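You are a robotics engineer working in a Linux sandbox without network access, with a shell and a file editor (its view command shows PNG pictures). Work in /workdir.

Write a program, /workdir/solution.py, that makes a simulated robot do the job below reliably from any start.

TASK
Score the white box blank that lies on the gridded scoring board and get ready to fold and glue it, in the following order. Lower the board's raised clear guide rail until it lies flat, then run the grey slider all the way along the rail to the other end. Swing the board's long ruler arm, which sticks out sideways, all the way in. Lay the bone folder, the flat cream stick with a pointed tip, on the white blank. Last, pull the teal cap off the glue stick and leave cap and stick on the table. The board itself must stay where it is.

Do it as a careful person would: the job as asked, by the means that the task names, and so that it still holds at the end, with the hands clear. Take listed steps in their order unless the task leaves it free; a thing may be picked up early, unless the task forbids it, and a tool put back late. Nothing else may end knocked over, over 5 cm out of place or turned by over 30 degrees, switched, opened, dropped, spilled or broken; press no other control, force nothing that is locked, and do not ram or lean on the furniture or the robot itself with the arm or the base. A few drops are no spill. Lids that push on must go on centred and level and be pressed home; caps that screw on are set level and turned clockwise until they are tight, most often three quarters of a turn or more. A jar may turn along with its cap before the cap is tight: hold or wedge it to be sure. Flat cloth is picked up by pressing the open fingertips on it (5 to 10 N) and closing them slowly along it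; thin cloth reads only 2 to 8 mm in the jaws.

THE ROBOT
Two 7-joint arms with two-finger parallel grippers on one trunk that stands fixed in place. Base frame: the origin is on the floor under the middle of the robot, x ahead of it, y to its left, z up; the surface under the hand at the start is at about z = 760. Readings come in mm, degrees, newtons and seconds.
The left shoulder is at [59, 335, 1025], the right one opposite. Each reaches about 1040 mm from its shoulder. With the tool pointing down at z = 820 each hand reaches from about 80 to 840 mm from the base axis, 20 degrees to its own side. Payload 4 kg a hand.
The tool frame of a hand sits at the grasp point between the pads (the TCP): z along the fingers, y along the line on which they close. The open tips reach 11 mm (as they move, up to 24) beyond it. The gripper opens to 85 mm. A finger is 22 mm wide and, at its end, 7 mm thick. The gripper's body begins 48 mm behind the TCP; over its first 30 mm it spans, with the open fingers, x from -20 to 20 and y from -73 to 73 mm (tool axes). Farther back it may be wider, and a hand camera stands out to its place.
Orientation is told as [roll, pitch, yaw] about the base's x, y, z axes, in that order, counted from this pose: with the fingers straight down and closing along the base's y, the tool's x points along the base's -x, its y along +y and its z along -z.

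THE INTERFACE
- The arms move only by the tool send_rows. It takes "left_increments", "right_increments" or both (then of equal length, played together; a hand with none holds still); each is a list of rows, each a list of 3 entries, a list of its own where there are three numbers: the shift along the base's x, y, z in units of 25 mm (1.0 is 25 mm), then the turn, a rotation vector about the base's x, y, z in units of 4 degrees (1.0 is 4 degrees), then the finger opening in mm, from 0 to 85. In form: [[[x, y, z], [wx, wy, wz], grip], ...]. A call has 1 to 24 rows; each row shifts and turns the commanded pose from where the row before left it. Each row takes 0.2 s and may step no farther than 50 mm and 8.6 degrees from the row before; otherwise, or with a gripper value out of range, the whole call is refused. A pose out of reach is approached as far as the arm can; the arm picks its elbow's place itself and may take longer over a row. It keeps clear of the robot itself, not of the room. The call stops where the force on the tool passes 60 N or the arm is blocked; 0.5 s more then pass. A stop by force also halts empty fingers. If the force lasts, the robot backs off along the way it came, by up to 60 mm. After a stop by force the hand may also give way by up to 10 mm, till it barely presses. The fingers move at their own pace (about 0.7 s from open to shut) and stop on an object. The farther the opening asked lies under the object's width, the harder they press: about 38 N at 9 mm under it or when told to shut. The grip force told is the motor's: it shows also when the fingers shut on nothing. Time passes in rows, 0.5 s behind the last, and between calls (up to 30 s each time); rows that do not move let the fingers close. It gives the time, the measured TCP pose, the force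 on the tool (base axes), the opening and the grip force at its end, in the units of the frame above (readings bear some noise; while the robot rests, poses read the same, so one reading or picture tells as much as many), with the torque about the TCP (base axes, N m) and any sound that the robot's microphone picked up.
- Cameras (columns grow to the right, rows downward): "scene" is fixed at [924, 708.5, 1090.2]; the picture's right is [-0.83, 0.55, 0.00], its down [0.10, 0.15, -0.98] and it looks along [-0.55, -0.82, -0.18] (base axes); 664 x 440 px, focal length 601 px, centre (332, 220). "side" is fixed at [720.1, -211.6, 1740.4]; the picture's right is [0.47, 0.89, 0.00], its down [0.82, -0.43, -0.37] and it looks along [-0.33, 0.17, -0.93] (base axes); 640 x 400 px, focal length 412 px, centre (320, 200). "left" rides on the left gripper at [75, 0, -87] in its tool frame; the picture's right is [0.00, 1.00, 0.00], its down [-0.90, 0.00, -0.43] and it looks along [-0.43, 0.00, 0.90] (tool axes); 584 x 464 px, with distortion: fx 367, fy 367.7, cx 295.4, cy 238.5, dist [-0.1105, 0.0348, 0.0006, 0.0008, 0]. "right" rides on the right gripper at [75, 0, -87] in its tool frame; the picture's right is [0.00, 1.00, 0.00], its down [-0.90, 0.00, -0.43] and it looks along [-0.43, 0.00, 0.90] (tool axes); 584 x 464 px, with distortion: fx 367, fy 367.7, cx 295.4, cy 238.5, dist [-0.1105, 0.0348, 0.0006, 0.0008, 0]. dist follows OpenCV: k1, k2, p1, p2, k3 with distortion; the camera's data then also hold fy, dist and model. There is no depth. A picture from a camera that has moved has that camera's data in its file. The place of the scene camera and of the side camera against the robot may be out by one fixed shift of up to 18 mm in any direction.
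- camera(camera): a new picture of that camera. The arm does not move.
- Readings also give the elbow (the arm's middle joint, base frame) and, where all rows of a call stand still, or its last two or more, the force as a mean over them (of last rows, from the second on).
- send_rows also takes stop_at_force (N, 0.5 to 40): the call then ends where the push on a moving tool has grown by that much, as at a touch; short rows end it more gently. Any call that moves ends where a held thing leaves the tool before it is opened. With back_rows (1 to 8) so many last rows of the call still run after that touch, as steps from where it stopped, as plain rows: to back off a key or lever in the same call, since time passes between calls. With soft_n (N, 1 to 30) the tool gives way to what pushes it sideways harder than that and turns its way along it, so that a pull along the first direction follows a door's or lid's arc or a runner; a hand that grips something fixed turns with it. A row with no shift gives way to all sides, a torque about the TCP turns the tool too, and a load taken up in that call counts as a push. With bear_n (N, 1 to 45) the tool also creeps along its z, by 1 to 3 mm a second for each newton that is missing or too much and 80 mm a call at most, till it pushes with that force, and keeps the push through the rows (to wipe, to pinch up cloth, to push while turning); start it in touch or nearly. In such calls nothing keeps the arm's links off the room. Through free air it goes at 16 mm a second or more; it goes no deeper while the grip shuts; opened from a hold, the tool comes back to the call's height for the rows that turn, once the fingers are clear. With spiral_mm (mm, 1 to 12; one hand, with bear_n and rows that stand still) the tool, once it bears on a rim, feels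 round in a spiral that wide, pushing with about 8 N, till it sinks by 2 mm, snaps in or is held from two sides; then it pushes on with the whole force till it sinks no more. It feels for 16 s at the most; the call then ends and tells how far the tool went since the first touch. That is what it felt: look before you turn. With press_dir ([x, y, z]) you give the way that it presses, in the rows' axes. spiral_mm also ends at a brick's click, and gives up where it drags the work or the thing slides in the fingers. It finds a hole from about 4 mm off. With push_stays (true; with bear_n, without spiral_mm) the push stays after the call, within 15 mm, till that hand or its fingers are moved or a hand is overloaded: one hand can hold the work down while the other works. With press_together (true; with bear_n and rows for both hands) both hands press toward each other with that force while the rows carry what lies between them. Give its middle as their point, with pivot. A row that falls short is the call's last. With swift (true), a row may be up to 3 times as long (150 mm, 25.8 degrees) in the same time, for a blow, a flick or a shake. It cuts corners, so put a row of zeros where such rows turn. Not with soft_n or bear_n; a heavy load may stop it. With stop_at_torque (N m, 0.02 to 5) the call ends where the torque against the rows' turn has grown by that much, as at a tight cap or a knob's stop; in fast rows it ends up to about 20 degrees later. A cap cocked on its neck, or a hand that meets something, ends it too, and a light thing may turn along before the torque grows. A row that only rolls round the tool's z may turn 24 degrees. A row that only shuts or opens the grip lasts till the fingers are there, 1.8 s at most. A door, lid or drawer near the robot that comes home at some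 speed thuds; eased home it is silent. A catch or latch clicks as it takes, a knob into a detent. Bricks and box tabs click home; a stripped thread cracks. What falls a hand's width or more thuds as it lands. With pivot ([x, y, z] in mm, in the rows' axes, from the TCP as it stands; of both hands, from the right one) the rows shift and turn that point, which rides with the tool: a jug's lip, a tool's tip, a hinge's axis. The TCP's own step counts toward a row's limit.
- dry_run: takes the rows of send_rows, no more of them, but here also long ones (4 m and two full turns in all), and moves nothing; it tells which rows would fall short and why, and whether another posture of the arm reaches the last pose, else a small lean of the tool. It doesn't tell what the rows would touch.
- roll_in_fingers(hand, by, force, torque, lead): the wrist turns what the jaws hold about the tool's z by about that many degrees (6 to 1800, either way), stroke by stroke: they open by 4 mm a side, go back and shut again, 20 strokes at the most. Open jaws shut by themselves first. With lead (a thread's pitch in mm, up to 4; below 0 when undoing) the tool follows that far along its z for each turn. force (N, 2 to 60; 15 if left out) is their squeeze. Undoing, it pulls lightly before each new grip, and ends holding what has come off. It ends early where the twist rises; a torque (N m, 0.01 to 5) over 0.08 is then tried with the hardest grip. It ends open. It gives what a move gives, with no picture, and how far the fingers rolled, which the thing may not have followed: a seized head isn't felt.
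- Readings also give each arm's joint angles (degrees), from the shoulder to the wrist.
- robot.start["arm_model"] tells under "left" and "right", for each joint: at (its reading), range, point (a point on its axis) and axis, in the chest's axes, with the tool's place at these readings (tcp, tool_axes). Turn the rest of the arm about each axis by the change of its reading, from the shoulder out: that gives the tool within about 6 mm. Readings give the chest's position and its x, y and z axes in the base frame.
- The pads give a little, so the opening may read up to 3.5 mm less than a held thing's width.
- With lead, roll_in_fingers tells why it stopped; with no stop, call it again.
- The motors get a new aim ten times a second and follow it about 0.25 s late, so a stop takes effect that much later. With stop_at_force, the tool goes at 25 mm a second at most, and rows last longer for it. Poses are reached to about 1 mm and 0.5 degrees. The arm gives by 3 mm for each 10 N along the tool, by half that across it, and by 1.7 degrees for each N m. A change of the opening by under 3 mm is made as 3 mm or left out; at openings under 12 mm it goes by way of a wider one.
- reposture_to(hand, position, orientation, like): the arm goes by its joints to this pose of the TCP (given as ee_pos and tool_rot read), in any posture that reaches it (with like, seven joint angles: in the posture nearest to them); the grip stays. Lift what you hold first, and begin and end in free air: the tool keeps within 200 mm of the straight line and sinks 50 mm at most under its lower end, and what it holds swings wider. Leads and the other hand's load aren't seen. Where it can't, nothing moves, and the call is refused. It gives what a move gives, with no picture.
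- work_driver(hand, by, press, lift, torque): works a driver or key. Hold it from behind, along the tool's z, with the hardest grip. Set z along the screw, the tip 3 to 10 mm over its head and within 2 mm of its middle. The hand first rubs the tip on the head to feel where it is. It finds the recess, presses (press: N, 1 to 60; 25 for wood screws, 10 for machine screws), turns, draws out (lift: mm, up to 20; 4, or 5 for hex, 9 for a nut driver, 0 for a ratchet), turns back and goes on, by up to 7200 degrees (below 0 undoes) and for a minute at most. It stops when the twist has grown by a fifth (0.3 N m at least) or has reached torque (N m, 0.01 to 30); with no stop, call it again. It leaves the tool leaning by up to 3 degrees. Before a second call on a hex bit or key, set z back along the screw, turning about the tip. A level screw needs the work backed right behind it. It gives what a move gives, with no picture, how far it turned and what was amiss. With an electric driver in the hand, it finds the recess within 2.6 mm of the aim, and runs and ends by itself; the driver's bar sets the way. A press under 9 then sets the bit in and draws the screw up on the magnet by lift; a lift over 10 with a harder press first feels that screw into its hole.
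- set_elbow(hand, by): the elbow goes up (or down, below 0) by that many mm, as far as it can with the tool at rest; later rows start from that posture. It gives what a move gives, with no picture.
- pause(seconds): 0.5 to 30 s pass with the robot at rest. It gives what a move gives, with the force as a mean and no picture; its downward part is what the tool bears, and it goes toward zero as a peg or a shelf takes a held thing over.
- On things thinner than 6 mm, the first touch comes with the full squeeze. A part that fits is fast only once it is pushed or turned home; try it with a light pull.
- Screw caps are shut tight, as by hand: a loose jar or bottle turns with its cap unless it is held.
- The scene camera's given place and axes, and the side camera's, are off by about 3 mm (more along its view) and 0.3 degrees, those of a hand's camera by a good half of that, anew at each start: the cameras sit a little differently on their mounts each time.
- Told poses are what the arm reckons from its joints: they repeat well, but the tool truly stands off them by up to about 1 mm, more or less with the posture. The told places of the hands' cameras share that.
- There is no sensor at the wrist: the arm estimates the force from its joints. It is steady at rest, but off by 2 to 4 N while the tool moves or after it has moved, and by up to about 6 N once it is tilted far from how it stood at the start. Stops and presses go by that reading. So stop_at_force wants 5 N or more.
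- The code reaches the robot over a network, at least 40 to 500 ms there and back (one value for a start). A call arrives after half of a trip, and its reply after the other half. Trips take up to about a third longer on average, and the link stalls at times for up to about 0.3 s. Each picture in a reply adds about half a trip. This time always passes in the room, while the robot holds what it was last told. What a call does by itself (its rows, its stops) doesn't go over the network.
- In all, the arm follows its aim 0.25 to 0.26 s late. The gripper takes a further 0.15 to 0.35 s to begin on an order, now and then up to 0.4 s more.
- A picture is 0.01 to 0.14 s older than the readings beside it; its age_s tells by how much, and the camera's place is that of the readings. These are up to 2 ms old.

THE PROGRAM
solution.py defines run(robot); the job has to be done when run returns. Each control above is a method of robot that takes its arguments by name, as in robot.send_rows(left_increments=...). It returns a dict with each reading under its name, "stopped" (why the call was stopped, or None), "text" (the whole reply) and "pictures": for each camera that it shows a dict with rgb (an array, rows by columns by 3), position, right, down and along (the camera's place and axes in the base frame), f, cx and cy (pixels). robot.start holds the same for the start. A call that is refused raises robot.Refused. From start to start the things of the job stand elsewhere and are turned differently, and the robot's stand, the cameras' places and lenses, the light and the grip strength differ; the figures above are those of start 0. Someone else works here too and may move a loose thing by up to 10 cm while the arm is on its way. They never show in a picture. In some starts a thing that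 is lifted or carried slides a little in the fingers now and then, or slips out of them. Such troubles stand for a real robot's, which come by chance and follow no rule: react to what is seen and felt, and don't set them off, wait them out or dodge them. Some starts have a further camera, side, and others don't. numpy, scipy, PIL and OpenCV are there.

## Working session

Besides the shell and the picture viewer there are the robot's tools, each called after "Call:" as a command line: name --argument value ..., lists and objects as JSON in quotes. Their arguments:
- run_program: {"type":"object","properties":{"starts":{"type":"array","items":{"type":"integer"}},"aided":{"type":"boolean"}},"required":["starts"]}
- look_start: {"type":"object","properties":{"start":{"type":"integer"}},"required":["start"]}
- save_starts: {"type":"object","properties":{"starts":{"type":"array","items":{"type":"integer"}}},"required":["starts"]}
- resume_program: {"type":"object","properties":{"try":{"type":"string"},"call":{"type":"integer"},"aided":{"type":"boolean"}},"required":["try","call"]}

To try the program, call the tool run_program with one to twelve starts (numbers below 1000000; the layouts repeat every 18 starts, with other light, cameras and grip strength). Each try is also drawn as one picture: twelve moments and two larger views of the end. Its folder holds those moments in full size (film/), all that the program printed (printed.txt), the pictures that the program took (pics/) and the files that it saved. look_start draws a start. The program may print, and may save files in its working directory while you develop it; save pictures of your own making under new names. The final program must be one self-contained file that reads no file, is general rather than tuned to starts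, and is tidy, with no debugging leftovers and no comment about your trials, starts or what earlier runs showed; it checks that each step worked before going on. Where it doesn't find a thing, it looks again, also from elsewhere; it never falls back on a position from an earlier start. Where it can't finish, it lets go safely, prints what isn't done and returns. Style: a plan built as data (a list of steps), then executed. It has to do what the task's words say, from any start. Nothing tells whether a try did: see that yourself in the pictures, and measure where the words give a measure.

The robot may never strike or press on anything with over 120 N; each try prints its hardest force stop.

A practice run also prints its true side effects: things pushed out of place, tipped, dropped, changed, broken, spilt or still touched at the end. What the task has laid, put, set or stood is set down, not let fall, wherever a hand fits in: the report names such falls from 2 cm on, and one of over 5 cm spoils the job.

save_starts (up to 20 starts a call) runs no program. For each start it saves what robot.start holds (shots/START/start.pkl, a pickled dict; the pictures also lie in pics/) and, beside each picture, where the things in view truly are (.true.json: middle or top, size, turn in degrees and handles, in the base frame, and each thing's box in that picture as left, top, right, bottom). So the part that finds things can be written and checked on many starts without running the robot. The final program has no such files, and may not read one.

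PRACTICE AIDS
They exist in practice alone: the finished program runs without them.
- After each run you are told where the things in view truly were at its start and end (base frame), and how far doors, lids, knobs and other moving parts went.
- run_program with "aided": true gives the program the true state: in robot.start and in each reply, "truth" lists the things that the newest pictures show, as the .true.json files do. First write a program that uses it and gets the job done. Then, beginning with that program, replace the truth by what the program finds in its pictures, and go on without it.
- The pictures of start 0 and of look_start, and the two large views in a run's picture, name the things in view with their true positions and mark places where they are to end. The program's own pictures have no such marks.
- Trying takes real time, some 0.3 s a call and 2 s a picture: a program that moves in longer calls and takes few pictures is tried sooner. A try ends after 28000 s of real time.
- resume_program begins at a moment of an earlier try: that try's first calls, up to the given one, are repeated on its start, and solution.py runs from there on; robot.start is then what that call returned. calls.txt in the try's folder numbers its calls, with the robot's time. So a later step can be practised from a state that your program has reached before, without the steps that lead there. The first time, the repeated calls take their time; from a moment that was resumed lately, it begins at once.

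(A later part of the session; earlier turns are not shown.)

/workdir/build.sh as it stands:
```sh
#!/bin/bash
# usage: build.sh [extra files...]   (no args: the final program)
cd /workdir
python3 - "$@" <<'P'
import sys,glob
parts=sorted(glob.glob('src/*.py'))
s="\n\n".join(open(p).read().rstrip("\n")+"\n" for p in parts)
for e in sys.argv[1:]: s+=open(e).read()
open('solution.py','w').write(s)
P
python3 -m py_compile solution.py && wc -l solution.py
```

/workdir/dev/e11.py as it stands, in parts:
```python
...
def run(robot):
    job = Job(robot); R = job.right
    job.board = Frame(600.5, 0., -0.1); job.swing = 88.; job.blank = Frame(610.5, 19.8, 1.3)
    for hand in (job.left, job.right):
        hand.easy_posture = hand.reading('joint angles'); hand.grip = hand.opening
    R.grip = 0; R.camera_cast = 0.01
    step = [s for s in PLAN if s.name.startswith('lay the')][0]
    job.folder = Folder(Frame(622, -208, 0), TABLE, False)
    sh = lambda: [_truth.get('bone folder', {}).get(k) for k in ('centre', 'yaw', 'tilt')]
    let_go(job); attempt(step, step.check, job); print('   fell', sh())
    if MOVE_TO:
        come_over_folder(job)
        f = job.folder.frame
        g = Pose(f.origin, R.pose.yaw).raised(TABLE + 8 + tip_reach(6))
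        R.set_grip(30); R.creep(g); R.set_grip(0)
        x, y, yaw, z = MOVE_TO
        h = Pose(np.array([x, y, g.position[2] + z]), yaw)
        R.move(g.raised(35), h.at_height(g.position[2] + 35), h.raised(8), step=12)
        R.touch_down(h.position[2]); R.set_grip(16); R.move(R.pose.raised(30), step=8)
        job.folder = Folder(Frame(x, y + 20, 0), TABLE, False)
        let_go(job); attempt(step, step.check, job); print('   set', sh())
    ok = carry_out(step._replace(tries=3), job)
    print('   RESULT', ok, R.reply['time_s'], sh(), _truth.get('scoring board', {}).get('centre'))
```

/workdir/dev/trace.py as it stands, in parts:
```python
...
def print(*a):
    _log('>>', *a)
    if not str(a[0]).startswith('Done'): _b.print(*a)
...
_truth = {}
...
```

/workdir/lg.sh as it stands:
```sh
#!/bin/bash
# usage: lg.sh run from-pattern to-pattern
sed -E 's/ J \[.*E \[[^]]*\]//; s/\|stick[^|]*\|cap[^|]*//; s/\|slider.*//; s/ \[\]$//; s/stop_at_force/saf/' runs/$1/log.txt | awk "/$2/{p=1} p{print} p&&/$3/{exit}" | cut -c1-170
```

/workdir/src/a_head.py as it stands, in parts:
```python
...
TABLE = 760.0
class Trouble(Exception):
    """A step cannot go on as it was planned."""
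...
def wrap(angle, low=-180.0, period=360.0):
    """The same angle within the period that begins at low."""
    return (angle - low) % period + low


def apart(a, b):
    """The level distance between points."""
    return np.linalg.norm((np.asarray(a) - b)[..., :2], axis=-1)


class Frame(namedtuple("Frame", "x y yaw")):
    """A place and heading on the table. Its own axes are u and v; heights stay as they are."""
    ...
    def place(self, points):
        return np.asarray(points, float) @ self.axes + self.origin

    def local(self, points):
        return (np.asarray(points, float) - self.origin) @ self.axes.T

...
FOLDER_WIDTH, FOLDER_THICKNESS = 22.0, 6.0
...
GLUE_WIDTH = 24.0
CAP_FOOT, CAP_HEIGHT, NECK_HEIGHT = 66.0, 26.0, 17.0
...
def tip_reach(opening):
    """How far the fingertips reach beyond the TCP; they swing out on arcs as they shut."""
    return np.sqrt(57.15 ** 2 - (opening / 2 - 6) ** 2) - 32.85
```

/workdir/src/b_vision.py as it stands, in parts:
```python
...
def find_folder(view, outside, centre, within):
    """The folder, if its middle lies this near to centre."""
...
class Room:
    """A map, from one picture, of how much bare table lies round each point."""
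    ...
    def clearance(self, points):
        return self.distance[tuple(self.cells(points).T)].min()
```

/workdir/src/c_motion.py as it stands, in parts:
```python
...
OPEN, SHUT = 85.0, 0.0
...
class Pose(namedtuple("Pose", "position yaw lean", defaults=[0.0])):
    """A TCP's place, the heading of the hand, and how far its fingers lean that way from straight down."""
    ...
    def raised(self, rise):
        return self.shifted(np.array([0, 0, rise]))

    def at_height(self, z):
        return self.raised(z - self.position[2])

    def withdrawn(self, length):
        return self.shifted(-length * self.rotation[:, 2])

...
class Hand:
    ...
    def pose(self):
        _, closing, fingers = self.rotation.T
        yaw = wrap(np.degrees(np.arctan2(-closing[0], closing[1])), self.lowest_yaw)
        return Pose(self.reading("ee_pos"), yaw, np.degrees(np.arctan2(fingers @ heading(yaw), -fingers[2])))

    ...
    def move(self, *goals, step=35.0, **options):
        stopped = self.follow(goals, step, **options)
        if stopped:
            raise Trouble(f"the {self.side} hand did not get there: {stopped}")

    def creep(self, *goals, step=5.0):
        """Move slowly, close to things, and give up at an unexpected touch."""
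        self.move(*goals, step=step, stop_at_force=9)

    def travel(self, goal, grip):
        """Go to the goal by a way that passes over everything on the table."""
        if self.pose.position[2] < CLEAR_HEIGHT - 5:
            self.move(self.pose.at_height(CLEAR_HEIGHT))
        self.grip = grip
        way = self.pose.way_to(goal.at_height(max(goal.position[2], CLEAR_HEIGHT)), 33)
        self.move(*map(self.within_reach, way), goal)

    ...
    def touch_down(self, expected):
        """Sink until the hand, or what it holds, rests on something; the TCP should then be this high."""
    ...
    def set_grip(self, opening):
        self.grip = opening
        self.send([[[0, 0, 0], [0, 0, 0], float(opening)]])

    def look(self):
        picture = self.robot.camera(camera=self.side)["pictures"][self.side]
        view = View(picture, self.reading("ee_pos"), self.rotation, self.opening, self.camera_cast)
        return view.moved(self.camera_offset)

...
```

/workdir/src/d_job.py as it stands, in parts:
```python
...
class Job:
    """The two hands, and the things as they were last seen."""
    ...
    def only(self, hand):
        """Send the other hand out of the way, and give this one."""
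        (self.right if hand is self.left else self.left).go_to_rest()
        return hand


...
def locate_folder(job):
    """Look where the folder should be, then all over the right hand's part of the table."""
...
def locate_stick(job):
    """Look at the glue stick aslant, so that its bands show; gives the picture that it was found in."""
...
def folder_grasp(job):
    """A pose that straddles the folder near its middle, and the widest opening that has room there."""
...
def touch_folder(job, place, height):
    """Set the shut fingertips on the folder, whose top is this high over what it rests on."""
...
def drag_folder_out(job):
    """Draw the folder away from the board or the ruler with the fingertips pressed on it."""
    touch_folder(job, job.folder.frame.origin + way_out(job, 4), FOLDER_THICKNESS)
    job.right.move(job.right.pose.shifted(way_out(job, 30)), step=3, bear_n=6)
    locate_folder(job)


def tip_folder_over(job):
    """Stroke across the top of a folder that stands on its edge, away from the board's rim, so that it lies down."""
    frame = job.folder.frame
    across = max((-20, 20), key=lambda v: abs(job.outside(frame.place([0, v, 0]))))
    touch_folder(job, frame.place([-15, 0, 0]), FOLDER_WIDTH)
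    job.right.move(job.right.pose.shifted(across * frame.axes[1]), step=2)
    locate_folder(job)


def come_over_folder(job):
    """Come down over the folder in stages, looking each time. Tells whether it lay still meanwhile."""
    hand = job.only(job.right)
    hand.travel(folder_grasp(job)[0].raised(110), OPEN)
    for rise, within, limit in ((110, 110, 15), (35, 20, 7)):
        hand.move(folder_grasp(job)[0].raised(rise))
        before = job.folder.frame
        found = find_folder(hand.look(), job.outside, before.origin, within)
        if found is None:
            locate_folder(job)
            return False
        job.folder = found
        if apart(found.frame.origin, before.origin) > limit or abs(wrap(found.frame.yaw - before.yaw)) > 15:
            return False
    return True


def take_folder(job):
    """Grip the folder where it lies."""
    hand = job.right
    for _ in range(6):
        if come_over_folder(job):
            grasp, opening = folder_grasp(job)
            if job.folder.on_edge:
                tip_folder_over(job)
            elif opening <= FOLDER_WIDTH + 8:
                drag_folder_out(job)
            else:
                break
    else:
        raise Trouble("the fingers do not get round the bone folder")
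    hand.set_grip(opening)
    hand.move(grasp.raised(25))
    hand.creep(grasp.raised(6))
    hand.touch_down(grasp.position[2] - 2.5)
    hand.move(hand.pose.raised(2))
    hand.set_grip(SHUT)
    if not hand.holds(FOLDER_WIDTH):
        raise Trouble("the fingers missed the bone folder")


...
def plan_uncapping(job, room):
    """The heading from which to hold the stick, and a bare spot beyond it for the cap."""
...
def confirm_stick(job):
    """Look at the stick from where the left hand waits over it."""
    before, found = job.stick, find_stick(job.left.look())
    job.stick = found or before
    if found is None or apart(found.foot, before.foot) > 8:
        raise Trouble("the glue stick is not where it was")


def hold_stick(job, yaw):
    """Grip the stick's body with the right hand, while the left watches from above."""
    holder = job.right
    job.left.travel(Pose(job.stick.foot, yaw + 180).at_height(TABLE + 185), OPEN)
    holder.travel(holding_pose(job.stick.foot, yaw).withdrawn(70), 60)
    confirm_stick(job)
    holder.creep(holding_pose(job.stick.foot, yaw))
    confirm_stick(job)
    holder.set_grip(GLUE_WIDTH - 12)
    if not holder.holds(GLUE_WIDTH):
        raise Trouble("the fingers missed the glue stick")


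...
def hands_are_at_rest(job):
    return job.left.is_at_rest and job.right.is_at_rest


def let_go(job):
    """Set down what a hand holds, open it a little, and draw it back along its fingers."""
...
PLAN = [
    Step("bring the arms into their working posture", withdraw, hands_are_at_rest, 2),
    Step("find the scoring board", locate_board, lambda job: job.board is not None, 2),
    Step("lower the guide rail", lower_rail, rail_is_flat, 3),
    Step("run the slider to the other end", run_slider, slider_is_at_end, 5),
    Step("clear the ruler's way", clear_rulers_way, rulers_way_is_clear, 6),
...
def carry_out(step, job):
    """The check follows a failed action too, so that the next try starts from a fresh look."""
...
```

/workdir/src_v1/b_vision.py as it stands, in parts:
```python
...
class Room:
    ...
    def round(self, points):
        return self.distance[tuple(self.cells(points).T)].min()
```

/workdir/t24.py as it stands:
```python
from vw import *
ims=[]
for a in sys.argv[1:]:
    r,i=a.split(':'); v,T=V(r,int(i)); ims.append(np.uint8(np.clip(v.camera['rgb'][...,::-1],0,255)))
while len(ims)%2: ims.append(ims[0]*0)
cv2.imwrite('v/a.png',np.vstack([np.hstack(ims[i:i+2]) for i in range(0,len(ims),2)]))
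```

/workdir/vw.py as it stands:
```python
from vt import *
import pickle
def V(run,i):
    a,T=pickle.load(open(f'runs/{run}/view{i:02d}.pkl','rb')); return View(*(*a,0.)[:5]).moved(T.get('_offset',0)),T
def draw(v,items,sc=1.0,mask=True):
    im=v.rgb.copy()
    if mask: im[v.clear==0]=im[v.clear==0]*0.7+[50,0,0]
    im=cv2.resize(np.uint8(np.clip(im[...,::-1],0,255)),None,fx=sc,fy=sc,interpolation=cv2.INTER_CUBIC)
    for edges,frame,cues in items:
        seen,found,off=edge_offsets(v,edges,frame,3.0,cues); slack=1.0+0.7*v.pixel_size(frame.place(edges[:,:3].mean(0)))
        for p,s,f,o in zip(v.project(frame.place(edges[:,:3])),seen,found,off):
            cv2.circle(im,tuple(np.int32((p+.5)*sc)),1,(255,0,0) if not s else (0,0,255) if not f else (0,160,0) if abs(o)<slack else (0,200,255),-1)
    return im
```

View /workdir/runs/031_start301/film.png

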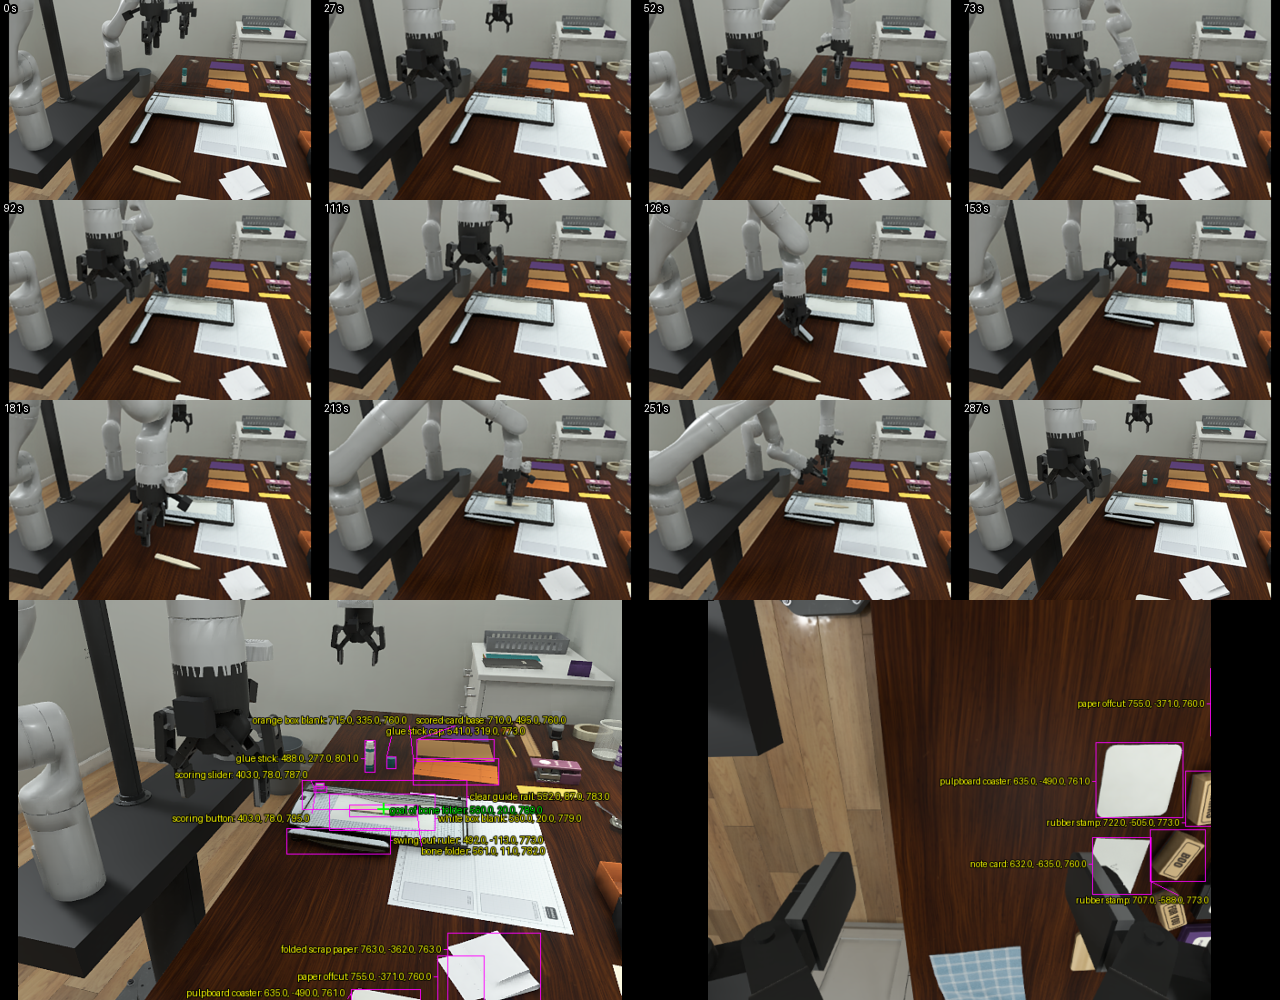

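```bash
cd /workdir && sed -i "s/hand.easy_posture = hand.reading('joint angles'); //" dev/e*.py && sed -i 's/^MOVE_TO = .*/MOVE_TO = (620, 0, -60, 19.5)/' dev/e11.py && ./build.sh dev/trace.py dev/e11.py
```

```text
1446 solution.py
```

Call:
resume_program --try "028_start134" --call 71 --aided true

```text
start 134: the program ran to its end; ended at 293 s after 61 calls; force stops 0; side effects: none; picture: runs/032_start134/film.png
truly, at the start (base frame, mm): clear guide rail middle [602.0, 115.0, 813.0], turned to 91.0 degrees (shut 0.0, open 92.0); scoring slider middle [758.0, 120.0, 823.0], slid to 0.0 (shut 0.0, open 305.0); swing-out ruler middle [454.0, -195.0, 773.0], turned to 0.0 degrees (shut 88.0, open 0.0); bone folder middle [633.0, -365.0, 763.0], turned -75.0 degrees; white box blank middle [610.0, 20.0, 779.0], its own corners [[501.0, 78.0, 779.0], [503.0, -43.0, 779.0], [719.0, -38.0, 779.0], [717.0, 82.0, 779.0]], 100% lying open; glue stick middle [535.0, 280.0, 801.0], turned -90.0 degrees; glue stick cap middle [535.0, 280.0, 839.0], turned -90.0 degrees; scoring board middle [600.0, 0.0, 774.0], turned -90.0 degrees
truly, at the end (base frame, mm): clear guide rail middle [602.0, 87.0, 783.0], turned to -0.0 degrees (shut 0.0, open 92.0); scoring slider middle [454.0, 78.0, 788.0], slid to 304.6 (shut 0.0, open 305.0); swing-out ruler middle [542.0, -113.0, 773.0], turned to 88.0 degrees (shut 88.0, open 0.0); bone folder middle [610.0, 11.0, 783.0], turned 2.0 degrees; white box blank middle [617.0, 18.0, 779.0], its own corners [[505.0, 72.0, 779.0], [512.0, -49.0, 779.0], [728.0, -37.0, 780.0], [721.0, 84.0, 780.0]], 100% lying open; glue stick middle [535.0, 280.0, 801.0], turned -90.0 degrees; scoring board middle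 [600.0, 0.0, 774.0], turned -90.0 degrees; scoring button middle [454.0, 78.0, 795.0], slid to -0.0 (shut 0.0, open 2.0); glue stick cap middle [535.0, 280.0, 839.0], turned -90.0 degrees; grid sheet middle [798.0, -49.0, 760.0], its own corners [[658.0, 167.0, 760.0], [658.0, -265.0, 760.0], [938.0, -265.0, 760.0], [938.0, 167.0, 760.0]], 100% lying open; orange box blank middle [765.0, 335.0, 760.0], its own corners [[660.0, 401.0, 761.0], [654.0, 280.0, 761.0], [870.0, 269.0, 761.0], [876.0, 389.0, 761.0]], 100% lying open; scored card base middle [760.0, 495.0, 760.0], its own corners [[650.0, 561.0, 761.0], [655.0, 421.0, 761.0], [870.0, 429.0, 761.0], [866.0, 568.0, 761.0]], 100% lying open; folded paper slip middle [817.0, -351.0, 769.0], its own corners [[774.0, -332.0, 762.0], [809.0, -398.0, 762.0], [811.0, -397.0, 763.0], [776.0, -331.0, 763.0]], 52% lying open; folded scrap paper middle [813.0, -362.0, 763.0], its own corners [[754.0, -339.0, 760.0], [806.0, -425.0, 760.0], [806.0, -424.0, 761.0], [755.0, -339.0, 761.0]], 51% lying open
truly, parts that move: clear guide rail turns from 0 (shut) to 92 (open) degrees: 91 at the start, -0 to 91 on the way, -0 at the end; scoring slider slides from 0 (shut) to 305 (open) mm: 0 at the start, 0 to 304.6 on the way, 304.6 at the end; swing-out ruler turns from 88 (shut) to 0 (open) degrees: 0 at the start, 0 to 88 on the way, 88 at the end; scoring button slides from 0 (shut) to 2 (open) mm: -0 at the start, -0 to -0 on the way, -0 at the end; orange ink pad lid turns from 0 (shut) to 150 (open) degrees: -0 at the start, -0 to -0 on the way, -0 at the end
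   fell [[650.0, -247.0, 771.0], -69.0, 88]
   set [[620.0, -1.0, 792.0], -60.0, 89]
   RESULT True 292.1 [[610.0, 11.0, 783.0], 2.0, 180] [600.0, 0.0, 774.0]
```

```bash
cd /workdir && sed -i 's/^MOVE_TO = .*/MOVE_TO = (570, -156, -3, 0)/' dev/e11.py && ./build.sh dev/trace.py dev/e11.py
```

```text
1446 solution.py
```

Call:
resume_program --try "028_start134" --call 71 --aided true

```text
start 134: the program ran to its end; ended at 378 s after 106 calls; force stops 0; side effects: none; picture: runs/033_start134/film.png
truly, at the start (base frame, mm): clear guide rail middle [602.0, 115.0, 813.0], turned to 91.0 degrees (shut 0.0, open 92.0); scoring slider middle [758.0, 120.0, 823.0], slid to 0.0 (shut 0.0, open 305.0); swing-out ruler middle [454.0, -195.0, 773.0], turned to 0.0 degrees (shut 88.0, open 0.0); bone folder middle [633.0, -365.0, 763.0], turned -75.0 degrees; white box blank middle [610.0, 20.0, 779.0], its own corners [[501.0, 78.0, 779.0], [503.0, -43.0, 779.0], [719.0, -38.0, 779.0], [717.0, 82.0, 779.0]], 100% lying open; glue stick middle [535.0, 280.0, 801.0], turned -90.0 degrees; glue stick cap middle [535.0, 280.0, 839.0], turned -90.0 degrees; scoring board middle [600.0, 0.0, 774.0], turned -90.0 degrees
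truly, at the end (base frame, mm): clear guide rail middle [602.0, 87.0, 783.0], turned to -0.0 degrees (shut 0.0, open 92.0); scoring slider middle [454.0, 78.0, 787.0], slid to 304.6 (shut 0.0, open 305.0); swing-out ruler middle [542.0, -113.0, 773.0], turned to 88.0 degrees (shut 88.0, open 0.0); bone folder middle [569.0, -156.0, 771.0], turned -3.0 degrees; white box blank middle [610.0, 20.0, 779.0], its own corners [[501.0, 78.0, 779.0], [503.0, -43.0, 779.0], [719.0, -38.0, 779.0], [717.0, 82.0, 779.0]], 100% lying open; glue stick middle [535.0, 280.0, 801.0], turned -90.0 degrees; scoring board middle [600.0, 0.0, 774.0], turned -90.0 degrees; glue stick cap middle [535.0, 280.0, 839.0], turned -90.0 degrees; scoring button middle [454.0, 78.0, 795.0], slid to -0.0 (shut 0.0, open 2.0); grid sheet middle [798.0, -49.0, 760.0], its own corners [[658.0, 167.0, 760.0], [658.0, -265.0, 760.0], [938.0, -265.0, 760.0], [938.0, 167.0, 760.0]], 100% lying open; folded paper slip middle [817.0, -351.0, 769.0], its own corners [[774.0, -332.0, 762.0], [809.0, -398.0, 762.0], [811.0, -397.0, 763.0], [776.0, -331.0, 763.0]], 52% lying open; folded scrap paper middle [813.0, -362.0, 763.0], its own corners [[754.0, -339.0, 760.0], [806.0, -425.0, 760.0], [806.0, -424.0, 761.0], [755.0, -339.0, 761.0]], 51% lying open; paper offcut middle [805.0, -371.0, 760.0], its own corners [[741.0, -366.0, 760.0], [779.0, -430.0, 760.0], [869.0, -376.0, 760.0], [831.0, -312.0, 760.0]], 100% lying open; pulpboard coaster middle [685.0, -490.0, 761.0], turned -88.0 degrees; rubber stamp middle [772.0, -505.0, 773.0], turned -81.0 degrees; scored card base middle [760.0, 495.0, 760.0], its own corners [[650.0, 561.0, 761.0], [655.0, 421.0, 761.0], [870.0, 429.0, 761.0], [866.0, 568.0, 761.0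]], 100% lying open
truly, parts that move: clear guide rail turns from 0 (shut) to 92 (open) degrees: 91 at the start, -0 to 91 on the way, -0 at the end; scoring slider slides from 0 (shut) to 305 (open) mm: 0 at the start, 0 to 304.6 on the way, 304.6 at the end; swing-out ruler turns from 88 (shut) to 0 (open) degrees: 0 at the start, 0 to 88 on the way, 88 at the end; scoring button slides from 0 (shut) to 2 (open) mm: -0 at the start, -0 to -0 on the way, -0 at the end; orange ink pad lid turns from 0 (shut) to 150 (open) degrees: -0 at the start, -0 to -0 on the way, -0 at the end
   fell [[650.0, -247.0, 771.0], -69.0, 88]
   set [[569.0, -156.0, 771.0], -3.0, 90]
lay the bone folder on the blank: the fingers do not get round the bone folder
lay the bone folder on the blank: the fingers do not get round the bone folder
lay the bone folder on the blank: the fingers do not get round the bone folder
   RESULT False 376.8 [[569.0, -156.0, 771.0], -3.0, 90] [600.0, 0.0, 774.0]
```

```bash
cd /workdir && ./lg.sh 033_start134 "set " "do not get" | grep -v " n=" | cut -c1-130 | head -16; ls runs/033_start134/view*.pkl | wc -l;  python3 t24.py 033_start134:6 033_start134:7 033_start134:8 033_start134:9
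```

```text
>>    set [[569.0, -156.0, 771.0], -3.0, 90]
  view06 right |folder [569, -156, 771] -3.0 tilt 90 |board [600, 0, 774] -90.0 
     find_folder -> (F(571.0,-154.4,176.8),760.00,True) (2.3s)
  view07 right |folder [569, -156, 771] -3.0 tilt 90 |board [600, 0, 774] -90.0 
     find_folder -> (F(570.9,-154.3,356.8),760.00,True) (2.1s)
  view08 right |folder [569, -156, 771] -3.0 tilt 90 |board [600, 0, 774] -90.0 
     find_folder -> (F(570.7,-154.5,176.8),760.00,True) (2.1s)
  view09 right |folder [569, -156, 771] -3.0 tilt 90 |board [600, 0, 774] -90.0 
     find_folder -> (F(572.7,-154.2,356.8),760.00,True) (2.4s)
  view10 right |folder [569, -156, 771] -3.0 tilt 90 |board [600, 0, 774] -90.0 
     find_folder -> (F(576.1,-154.6,176.9),760.00,True) (2.3s)
  view11 right |folder [569, -156, 771] -3.0 tilt 90 |board [600, 0, 774] -90.0 
     find_folder -> (F(587.5,-155.1,176.8),760.00,True) (2.4s)
  view12 right |folder [569, -156, 771] -3.0 tilt 90 |board [600, 0, 774] -90.0 
     find_folder -> (F(572.7,-154.1,356.8),760.00,True) (1.7s)
>> lay the bone folder on the blank: the fingers do not get round the bone folder
30
```

View /workdir/v/a.png

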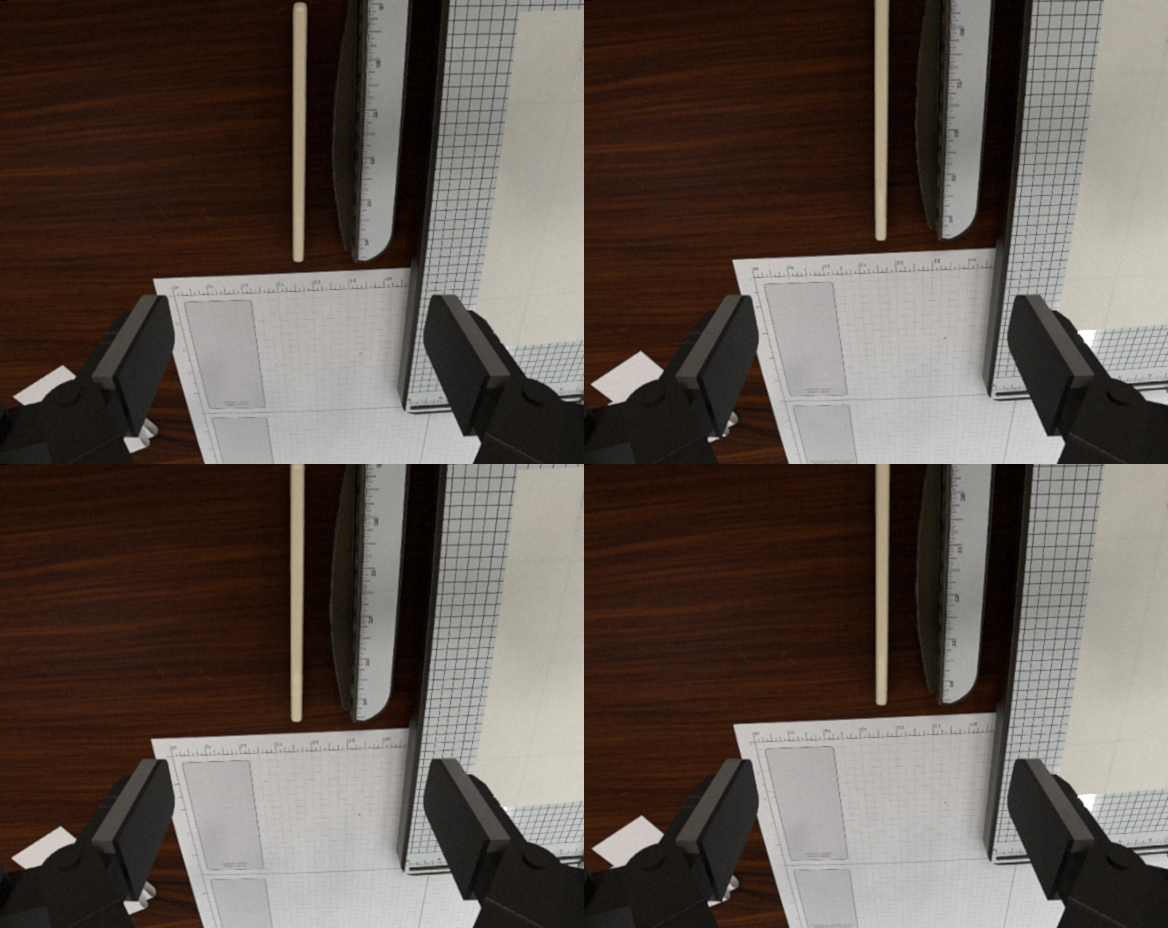

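```bash
cd /workdir && python3 - <<'P'
p='src/d_job.py'
s=open(p).read()
s=s.replace("touch_folder(job, frame.place([-15, 0, 0]), FOLDER_WIDTH)","touch_folder(job, frame.origin, FOLDER_WIDTH)")
old=s[s.index("def come_over_folder("):s.index("    hand.set_grip(opening)\n")]
new='''def come_over_folder(job):
    """Come down over the folder in stages, looking each time. Tells whether it lay flat and still meanwhile."""
    hand = job.only(job.right)
    hand.travel(folder_grasp(job)[0].raised(110), OPEN)
    for rise, within, limit in ((110, 110, 15), (35, 20, 7)):
        hand.move(folder_grasp(job)[0].raised(rise))
        before = job.folder.frame
        found = find_folder(hand.look(), job.outside, before.origin, within)
        if found is None:
            locate_folder(job)
            return False
        job.folder = found
        if found.on_edge:
            tip_folder_over(job)
            return False
        if apart(found.frame.origin, before.origin) > limit or abs(wrap(found.frame.yaw - before.yaw)) > 15:
            return False
    return True


def take_folder(job):
    """Grip the folder where it lies."""
    hand = job.right
    for _ in range(6):
        if come_over_folder(job):
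            grasp, opening = folder_grasp(job)
            if opening > FOLDER_WIDTH + 8:
                break
            drag_folder_out(job)
    else:
        raise Trouble("the fingers do not get round the bone folder")
'''
s=s.replace(old,new)
open(p,'w').write(s)
p='dev/e11.py'
s=open(p).read()
s=s.replace("        come_over_folder(job)\n","        R.travel(folder_grasp(job)[0].raised(110), OPEN); job.folder = find_folder(R.look(), job.outside, job.folder.frame.origin, 60); R.move(folder_grasp(job)[0].raised(35))\n")
open(p,'w').write(s)
P
./build.sh dev/trace.py dev/e11.py
```

```text
1446 solution.py
```

Call:
resume_program --try "028_start134" --call 71 --aided true

```text
start 134: the program crashed; ended at 199 s after 13 calls; force stops 0; side effects: none; picture: runs/034_start134/film.png
truly, at the start (base frame, mm): clear guide rail middle [602.0, 115.0, 813.0], turned to 91.0 degrees (shut 0.0, open 92.0); scoring slider middle [758.0, 120.0, 823.0], slid to 0.0 (shut 0.0, open 305.0); swing-out ruler middle [454.0, -195.0, 773.0], turned to 0.0 degrees (shut 88.0, open 0.0); bone folder middle [633.0, -365.0, 763.0], turned -75.0 degrees; white box blank middle [610.0, 20.0, 779.0], its own corners [[501.0, 78.0, 779.0], [503.0, -43.0, 779.0], [719.0, -38.0, 779.0], [717.0, 82.0, 779.0]], 100% lying open; glue stick middle [535.0, 280.0, 801.0], turned -90.0 degrees; glue stick cap middle [535.0, 280.0, 839.0], turned -90.0 degrees; scoring board middle [600.0, 0.0, 774.0], turned -90.0 degrees
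truly, at the end (base frame, mm): clear guide rail middle [602.0, 87.0, 783.0], turned to -0.0 degrees (shut 0.0, open 92.0); scoring slider middle [454.0, 78.0, 787.0], slid to 304.6 (shut 0.0, open 305.0); swing-out ruler middle [542.0, -113.0, 773.0], turned to 88.0 degrees (shut 88.0, open 0.0); bone folder middle [631.0, -308.0, 763.0], turned -75.0 degrees; white box blank middle [610.0, 20.0, 779.0], its own corners [[501.0, 78.0, 779.0], [503.0, -43.0, 779.0], [719.0, -38.0, 779.0], [717.0, 82.0, 779.0]], 100% lying open; glue stick middle [535.0, 280.0, 801.0], turned -90.0 degrees; scoring board middle [600.0, 0.0, 774.0], turned -90.0 degrees; grid sheet middle [798.0, -49.0, 760.0], its own corners [[658.0, 167.0, 760.0], [658.0, -265.0, 760.0], [938.0, -265.0, 760.0], [938.0, 167.0, 760.0]], 100% lying open; glue stick cap middle [535.0, 280.0, 839.0], turned -90.0 degrees; scoring button middle [454.0, 78.0, 795.0], slid to -0.0 (shut 0.0, open 2.0); folded paper slip middle [817.0, -351.0, 769.0], its own corners [[774.0, -332.0, 762.0], [809.0, -398.0, 762.0], [811.0, -397.0, 763.0], [776.0, -331.0, 763.0]], 52% lying open; paper offcut middle [805.0, -371.0, 760.0], its own corners [[741.0, -366.0, 760.0], [779.0, -430.0, 760.0], [869.0, -376.0, 760.0], [831.0, -312.0, 760.0]], 100% lying open; folded scrap paper middle [813.0, -362.0, 763.0], its own corners [[754.0, -339.0, 760.0], [806.0, -425.0, 760.0], [806.0, -424.0, 761.0], [755.0, -339.0, 761.0]], 51% lying open; pulpboard coaster middle [685.0, -490.0, 761.0], turned -88.0 degrees; rubber stamp middle [772.0, -505.0, 773.0], turned -81.0 degrees; scored card base middle [760.0, 495.0, 760.0], its own corners [[650.0, 561.0, 761.0], [655.0, 421.0, 761.0], [870.0, 429.0, 761.0], [866.0, 568.0, 761.0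]], 100% lying open
truly, parts that move: clear guide rail turns from 0 (shut) to 92 (open) degrees: 91 at the start, -0 to 91 on the way, -0 at the end; scoring slider slides from 0 (shut) to 305 (open) mm: 0 at the start, 0 to 304.6 on the way, 304.6 at the end; swing-out ruler turns from 88 (shut) to 0 (open) degrees: 0 at the start, 0 to 88 on the way, 88 at the end; scoring button slides from 0 (shut) to 2 (open) mm: -0 at the start, -0 to -0 on the way, -0 at the end; orange ink pad lid turns from 0 (shut) to 150 (open) degrees: -0 at the start, -0 to -0 on the way, -0 at the end
   fell [[631.0, -308.0, 763.0], -75.0, 0]
Traceback (most recent call last):
  File "solution.py", line 1442, in run
    R.touch_down(h.position[2]); R.set_grip(16); R.move(R.pose.raised(30), step=8)
    ~~~~~~~~~~~~^^^^^^^^^^^^^^^
  File "solution.py", line 726, in touch_down
    raise Trouble(f"the {self.side} hand felt nothing under it")
<run_path>.Trouble: the right hand felt nothing under it
```

```bash
cd /workdir && sed -i 's/^    if MOVE_TO:/    if not job.folder.on_edge: return\n    if MOVE_TO:/' dev/e11.py && ./build.sh dev/trace.py dev/e11.py && sed -n '1,2p;70,74p' runs/033_start134/calls.txt
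```

```text
1447 solution.py
1 3.5 s send_rows
2 7.3 s send_rows
70 167.8 s send_rows
71 170.0 s send_rows
72 172.5 s send_rows
73 175.1 s send_rows
74 175.5 s camera
```

Call:
resume_program --try "033_start134" --call 72 --aided true

```text
start 134: the program ran to its end; ended at 289 s after 52 calls; force stops 0; side effects: none; picture: runs/035_start134/film.png
truly, at the start (base frame, mm): clear guide rail middle [602.0, 115.0, 813.0], turned to 91.0 degrees (shut 0.0, open 92.0); scoring slider middle [758.0, 120.0, 823.0], slid to 0.0 (shut 0.0, open 305.0); swing-out ruler middle [454.0, -195.0, 773.0], turned to 0.0 degrees (shut 88.0, open 0.0); bone folder middle [633.0, -365.0, 763.0], turned -75.0 degrees; white box blank middle [610.0, 20.0, 779.0], its own corners [[501.0, 78.0, 779.0], [503.0, -43.0, 779.0], [719.0, -38.0, 779.0], [717.0, 82.0, 779.0]], 100% lying open; glue stick middle [535.0, 280.0, 801.0], turned -90.0 degrees; glue stick cap middle [535.0, 280.0, 839.0], turned -90.0 degrees; scoring board middle [600.0, 0.0, 774.0], turned -90.0 degrees
truly, at the end (base frame, mm): clear guide rail middle [602.0, 87.0, 782.0], turned to -0.0 degrees (shut 0.0, open 92.0); scoring slider middle [454.0, 78.0, 787.0], slid to 304.6 (shut 0.0, open 305.0); swing-out ruler middle [542.0, -112.0, 773.0], turned to 88.0 degrees (shut 88.0, open 0.0); bone folder middle [610.0, 12.0, 782.0], turned 1.0 degrees; white box blank middle [608.0, 20.0, 779.0], its own corners [[499.0, 78.0, 779.0], [502.0, -43.0, 779.0], [718.0, -38.0, 779.0], [715.0, 83.0, 779.0]], 100% lying open; glue stick middle [535.0, 280.0, 801.0], turned -90.0 degrees; scoring board middle [600.0, 0.0, 774.0], turned -90.0 degrees; grid sheet middle [798.0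, -49.0, 760.0], its own corners [[658.0, 167.0, 760.0], [658.0, -265.0, 760.0], [938.0, -265.0, 760.0], [938.0, 167.0, 760.0]], 100% lying open; scoring button middle [454.0, 78.0, 795.0], slid to -0.0 (shut 0.0, open 2.0); glue stick cap middle [535.0, 280.0, 839.0], turned -90.0 degrees; orange box blank middle [765.0, 335.0, 760.0], its own corners [[660.0, 401.0, 761.0], [654.0, 280.0, 761.0], [870.0, 269.0, 761.0], [876.0, 389.0, 761.0]], 100% lying open; folded paper slip middle [817.0, -351.0, 769.0], its own corners [[774.0, -332.0, 762.0], [809.0, -398.0, 762.0], [811.0, -397.0, 763.0], [776.0, -331.0, 763.0]], 52% lying open; scored card base middle [760.0, 495.0, 760.0], its own corners [[650.0, 561.0, 761.0], [655.0, 421.0, 761.0], [870.0, 429.0, 761.0], [866.0, 568.0, 761.0]], 100% lying open; folded scrap paper middle [813.0, -362.0, 763.0], its own corners [[754.0, -339.0, 760.0], [806.0, -425.0, 760.0], [806.0, -424.0, 761.0], [755.0, -339.0, 761.0]], 51% lying open; paper offcut middle [805.0, -371.0, 760.0], its own corners [[741.0, -366.0, 760.0], [779.0, -430.0, 760.0], [869.0, -376.0, 760.0], [831.0, -312.0, 760.0]], 100% lying open
truly, parts that move: clear guide rail turns from 0 (shut) to 92 (open) degrees: 91 at the start, -0 to 91 on the way, -0 at the end; scoring slider slides from 0 (shut) to 305 (open) mm: 0 at the start, 0 to 304.6 on the way, 304.6 at the end; swing-out ruler turns from 88 (shut) to 0 (open) degrees: 0 at the start, 0 to 88 on the way, 88 at the end; scoring button slides from 0 (shut) to 2 (open) mm: -0 at the start, -0 to -0 on the way, -0 at the end; orange ink pad lid turns from 0 (shut) to 150 (open) degrees: -0 at the start, -0 to -0 on the way, -0 at the end
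   fell [[650.0, -247.0, 771.0], -69.0, 88]
   set [[569.0, -157.0, 771.0], -3.0, 90]
   RESULT True 287.9 [[610.0, 12.0, 782.0], 1.0, 0] [600.0, 0.0, 774.0]
```

```bash
cd /workdir && python3 - <<'P'
p='src/d_job.py'
s=open(p).read()
s=s.replace('''    job.left.travel(Pose(job.stick.foot, yaw + 180).at_height(TABLE + 185), OPEN)
    holder.travel(''','''    job.left.travel(Pose(job.stick.foot, yaw + 180).at_height(TABLE + 185), OPEN)
    confirm_stick(job)
    holder.travel(''')
open(p,'w').write(s)
P
grep -n "Done: lay" -A1 runs/031_start302/log.txt | cut -c1-80; grep -n "gauge" runs/031_start302/log.txt; grep -n " 19[0-9]\.[0-9] s\| 18[5-9]\.[0-9] s" runs/031_start302/calls.txt
cat > dev/e12.py <<'P'

PLACES = [(-65, 185), (-140, 215), (-155, 300), (-65, 378), (30, 300), (5, 210)]
def run(robot):
    job = Job(robot); L, R = job.left, job.right
    job.board = Frame(550., 50., 0.); job.swing = 88.
    sh = lambda: [[_truth.get(n, {}).get(k) for k in ('centre', 'tilt')] for n in ('glue stick', 'glue stick cap', 'scoring board')]
    for k, (u, v) in enumerate(PLACES):
        locate_stick(job)
        g = Pose(job.stick.foot, 180).raised(CAP_FOOT - 12 + tip_reach(GLUE_WIDTH))
        L.travel(g.raised(60), 50); L.creep(g); L.set_grip(12)
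        h = Pose(job.board.place([u, v, g.position[2]]), 180)
        L.move(g.raised(10), h.raised(10), step=12); L.touch_down(h.position[2]); L.set_grip(50); L.move(L.pose.raised(70), step=12)
        print('AT', u, v)
        if k < len(PLACES) - 1:
            room = Room(locate_stick(job)); yaw, spot = plan_uncapping(job, room)
            try:
                hold_stick(job, yaw); print('   held', round(yaw), np.round(job.board.local(spot)), round(room.clearance(spot)), sh())
                R.set_grip(60); R.move(R.pose.withdrawn(70), step=12)
            except Trouble as t:
                print('   TROUBLE', t); let_go(job)
    for step in PLAN[-3:]:
        print('   RESULT', carry_out(step, job), sh())
P
./build.sh dev/trace.py dev/e12.py
```

```text
114:>> Done: lay the bone folder on the blank
115-  [193.2] right n=17  -> [420.0, -431.0, 1020.7] yaw -90.0 lean 0.1 op 85.1 
6:     gauge_on_board -> (F(550.1,49.7,-0.4),0.00,0.01) (5.1s)
10:     gauge_on_board -> (F(550.7,47.1,-0.0),-1.50,0.00) (5.3s)
80:80 186.0 s send_rows
81:81 186.2 s camera
82:82 187.6 s send_rows
83:83 187.8 s camera
84:84 193.2 s send_rows
85:85 196.8 s send_rows
86:86 197.0 s camera
87:87 199.4 s send_rows
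1444 solution.py
```

Call:
resume_program --try "031_start302" --call 84 --aided true

```text
start 302: the program ran to its end; ended at 488 s after 151 calls; force stops 0; side effects: none; picture: runs/036_start302/film.png
truly, at the start (base frame, mm): clear guide rail middle [552.0, 165.0, 813.0], turned to 91.0 degrees (shut 0.0, open 92.0); scoring slider middle [708.0, 170.0, 823.0], slid to 0.0 (shut 0.0, open 305.0); swing-out ruler middle [404.0, -145.0, 773.0], turned to 0.0 degrees (shut 88.0, open 0.0); bone folder middle [537.0, -314.0, 763.0], turned 112.0 degrees; white box blank middle [560.0, 70.0, 779.0], its own corners [[451.0, 128.0, 779.0], [453.0, 7.0, 779.0], [669.0, 12.0, 779.0], [667.0, 132.0, 779.0]], 100% lying open; glue stick middle [485.0, 330.0, 801.0], turned -90.0 degrees; glue stick cap middle [485.0, 330.0, 839.0], turned -90.0 degrees; scoring board middle [550.0, 50.0, 774.0], turned -90.0 degrees; scoring button middle [708.0, 177.0, 822.0], slid to -0.0 (shut 0.0, open 2.0)
truly, at the end (base frame, mm): clear guide rail middle [552.0, 137.0, 783.0], turned to -0.0 degrees (shut 0.0, open 92.0); scoring slider middle [403.0, 128.0, 787.0], slid to 305.0 (shut 0.0, open 305.0); swing-out ruler middle [492.0, -63.0, 773.0], turned to 88.0 degrees (shut 88.0, open 0.0); bone folder middle [561.0, 63.0, 782.0], turned -179.0 degrees; white box blank middle [561.0, 70.0, 779.0], its own corners [[451.0, 128.0, 779.0], [454.0, 8.0, 779.0], [670.0, 12.0, 779.0], [667.0, 133.0, 779.0]], 100% lying open; glue stick middle [554.0, 260.0, 801.0], turned -89.0 degrees; pulpboard coaster middle [635.0, -440.0, 761.0], turned -88.0 degrees; glue stick cap middle [623.0, 273.0, 773.0], turned -89.0 degrees; note card middle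 [632.0, -585.0, 760.0], its own corners [[597.0, -520.0, 760.0], [590.0, -647.0, 760.0], [667.0, -651.0, 760.0], [673.0, -524.0, 760.0]], 100% lying open; scoring button middle [403.0, 128.0, 795.0], slid to -0.0 (shut 0.0, open 2.0); rubber stamp middle [722.0, -455.0, 773.0], turned -81.0 degrees; rubber stamp middle [707.0, -538.0, 773.0], turned -111.0 degrees; orange box blank middle [715.0, 385.0, 760.0], its own corners [[610.0, 451.0, 761.0], [604.0, 330.0, 761.0], [820.0, 319.0, 761.0], [826.0, 439.0, 761.0]], 100% lying open; scored card base middle [710.0, 545.0, 760.0], its own corners [[600.0, 611.0, 761.0], [605.0, 471.0, 761.0], [820.0, 479.0, 761.0], [816.0, 618.0, 761.0]], 100% lying open; paper offcut middle [755.0, -321.0, 760.0], its own corners [[691.0, -316.0, 760.0], [729.0, -380.0, 760.0], [819.0, -326.0, 760.0], [781.0, -262.0, 760.0]], 100% lying open; rubber stamp middle [728.0, -635.0, 773.0], turned -62.0 degrees
truly, parts that move: clear guide rail turns from 0 (shut) to 92 (open) degrees: 91 at the start, -0 to 91 on the way, -0 at the end; scoring slider slides from 0 (shut) to 305 (open) mm: 0 at the start, 0 to 305 on the way, 305 at the end; swing-out ruler turns from 88 (shut) to 0 (open) degrees: 0 at the start, 0 to 88 on the way, 88 at the end; scoring button slides from 0 (shut) to 2 (open) mm: -0 at the start, -0 to -0 on the way, -0 at the end; punch ram slides from 0 (shut) to 11 (open) mm: -0 at the start, -0 to -0 on the way, -0 at the end; orange ink pad lid turns from 0 (shut) to 150 (open) degrees: -0 at the start, -0 to -0 on the way, -0 at the end; punch lever turns from 0 (shut) to 8 (open) degrees: -0 at the start, -0 to -0 on the way, -0 at the end
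AT -65 185
   held 3 [  5. 190. 760.] 56 [[[484.0, 235.0, 801.0], 0], [[484.0, 235.0, 839.0], 0], [[550.0, 50.0, 774.0], 0]]
AT -140 215
   held 40 [-85. 260. 760.] 54 [[[409.0, 265.0, 801.0], 0], [[409.0, 265.0, 839.0], 0], [[550.0, 50.0, 774.0], 0]]
AT -155 300
   held 44 [-103.  348.  760.] 48 [[[395.0, 350.0, 801.0], 0], [[395.0, 350.0, 839.0], 0], [[550.0, 50.0, 774.0], 0]]
AT -65 378
   held 41 [-13. 424. 760.] 56 [[[484.0, 429.0, 801.0], 0], [[484.0, 429.0, 839.0], 0], [[550.0, 50.0, 774.0], 0]]
AT 30 300
   held 48 [ 24. 400. 760.] 38 [[[579.0, 351.0, 801.0], 0], [[579.0, 351.0, 839.0], 0], [[550.0, 50.0, 774.0], 0]]
AT 5 210
   RESULT True [[[554.0, 260.0, 801.0], 0], [[623.0, 273.0, 773.0], 0], [[550.0, 50.0, 774.0], 0]]
   RESULT True [[[554.0, 260.0, 801.0], 0], [[623.0, 273.0, 773.0], 0], [[550.0, 50.0, 774.0], 0]]
   RESULT True [[[554.0, 260.0, 801.0], 0], [[623.0, 273.0, 773.0], 0], [[550.0, 50.0, 774.0], 0]]
```

```bash
cd /workdir && python3 - <<'P'
p='src/d_job.py'
s=open(p).read()
s=s.replace('''    return job.left.is_at_rest and job.right.is_at_rest
''','''    return all(hand.is_at_rest and hand.has_rest_posture for hand in (job.left, job.right))
''')
open(p,'w').write(s)
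P
./build.sh; awk 'length>120{print FILENAME": "FNR": "length}' solution.py; python3 -m pyflakes solution.py 2>&1 | head; rm -rf src_v4; cp -r src src_v4; ./build.sh dev/trace.py
```

```text
1380 solution.py
python3.13: No module named pyflakes
1422 solution.py
```

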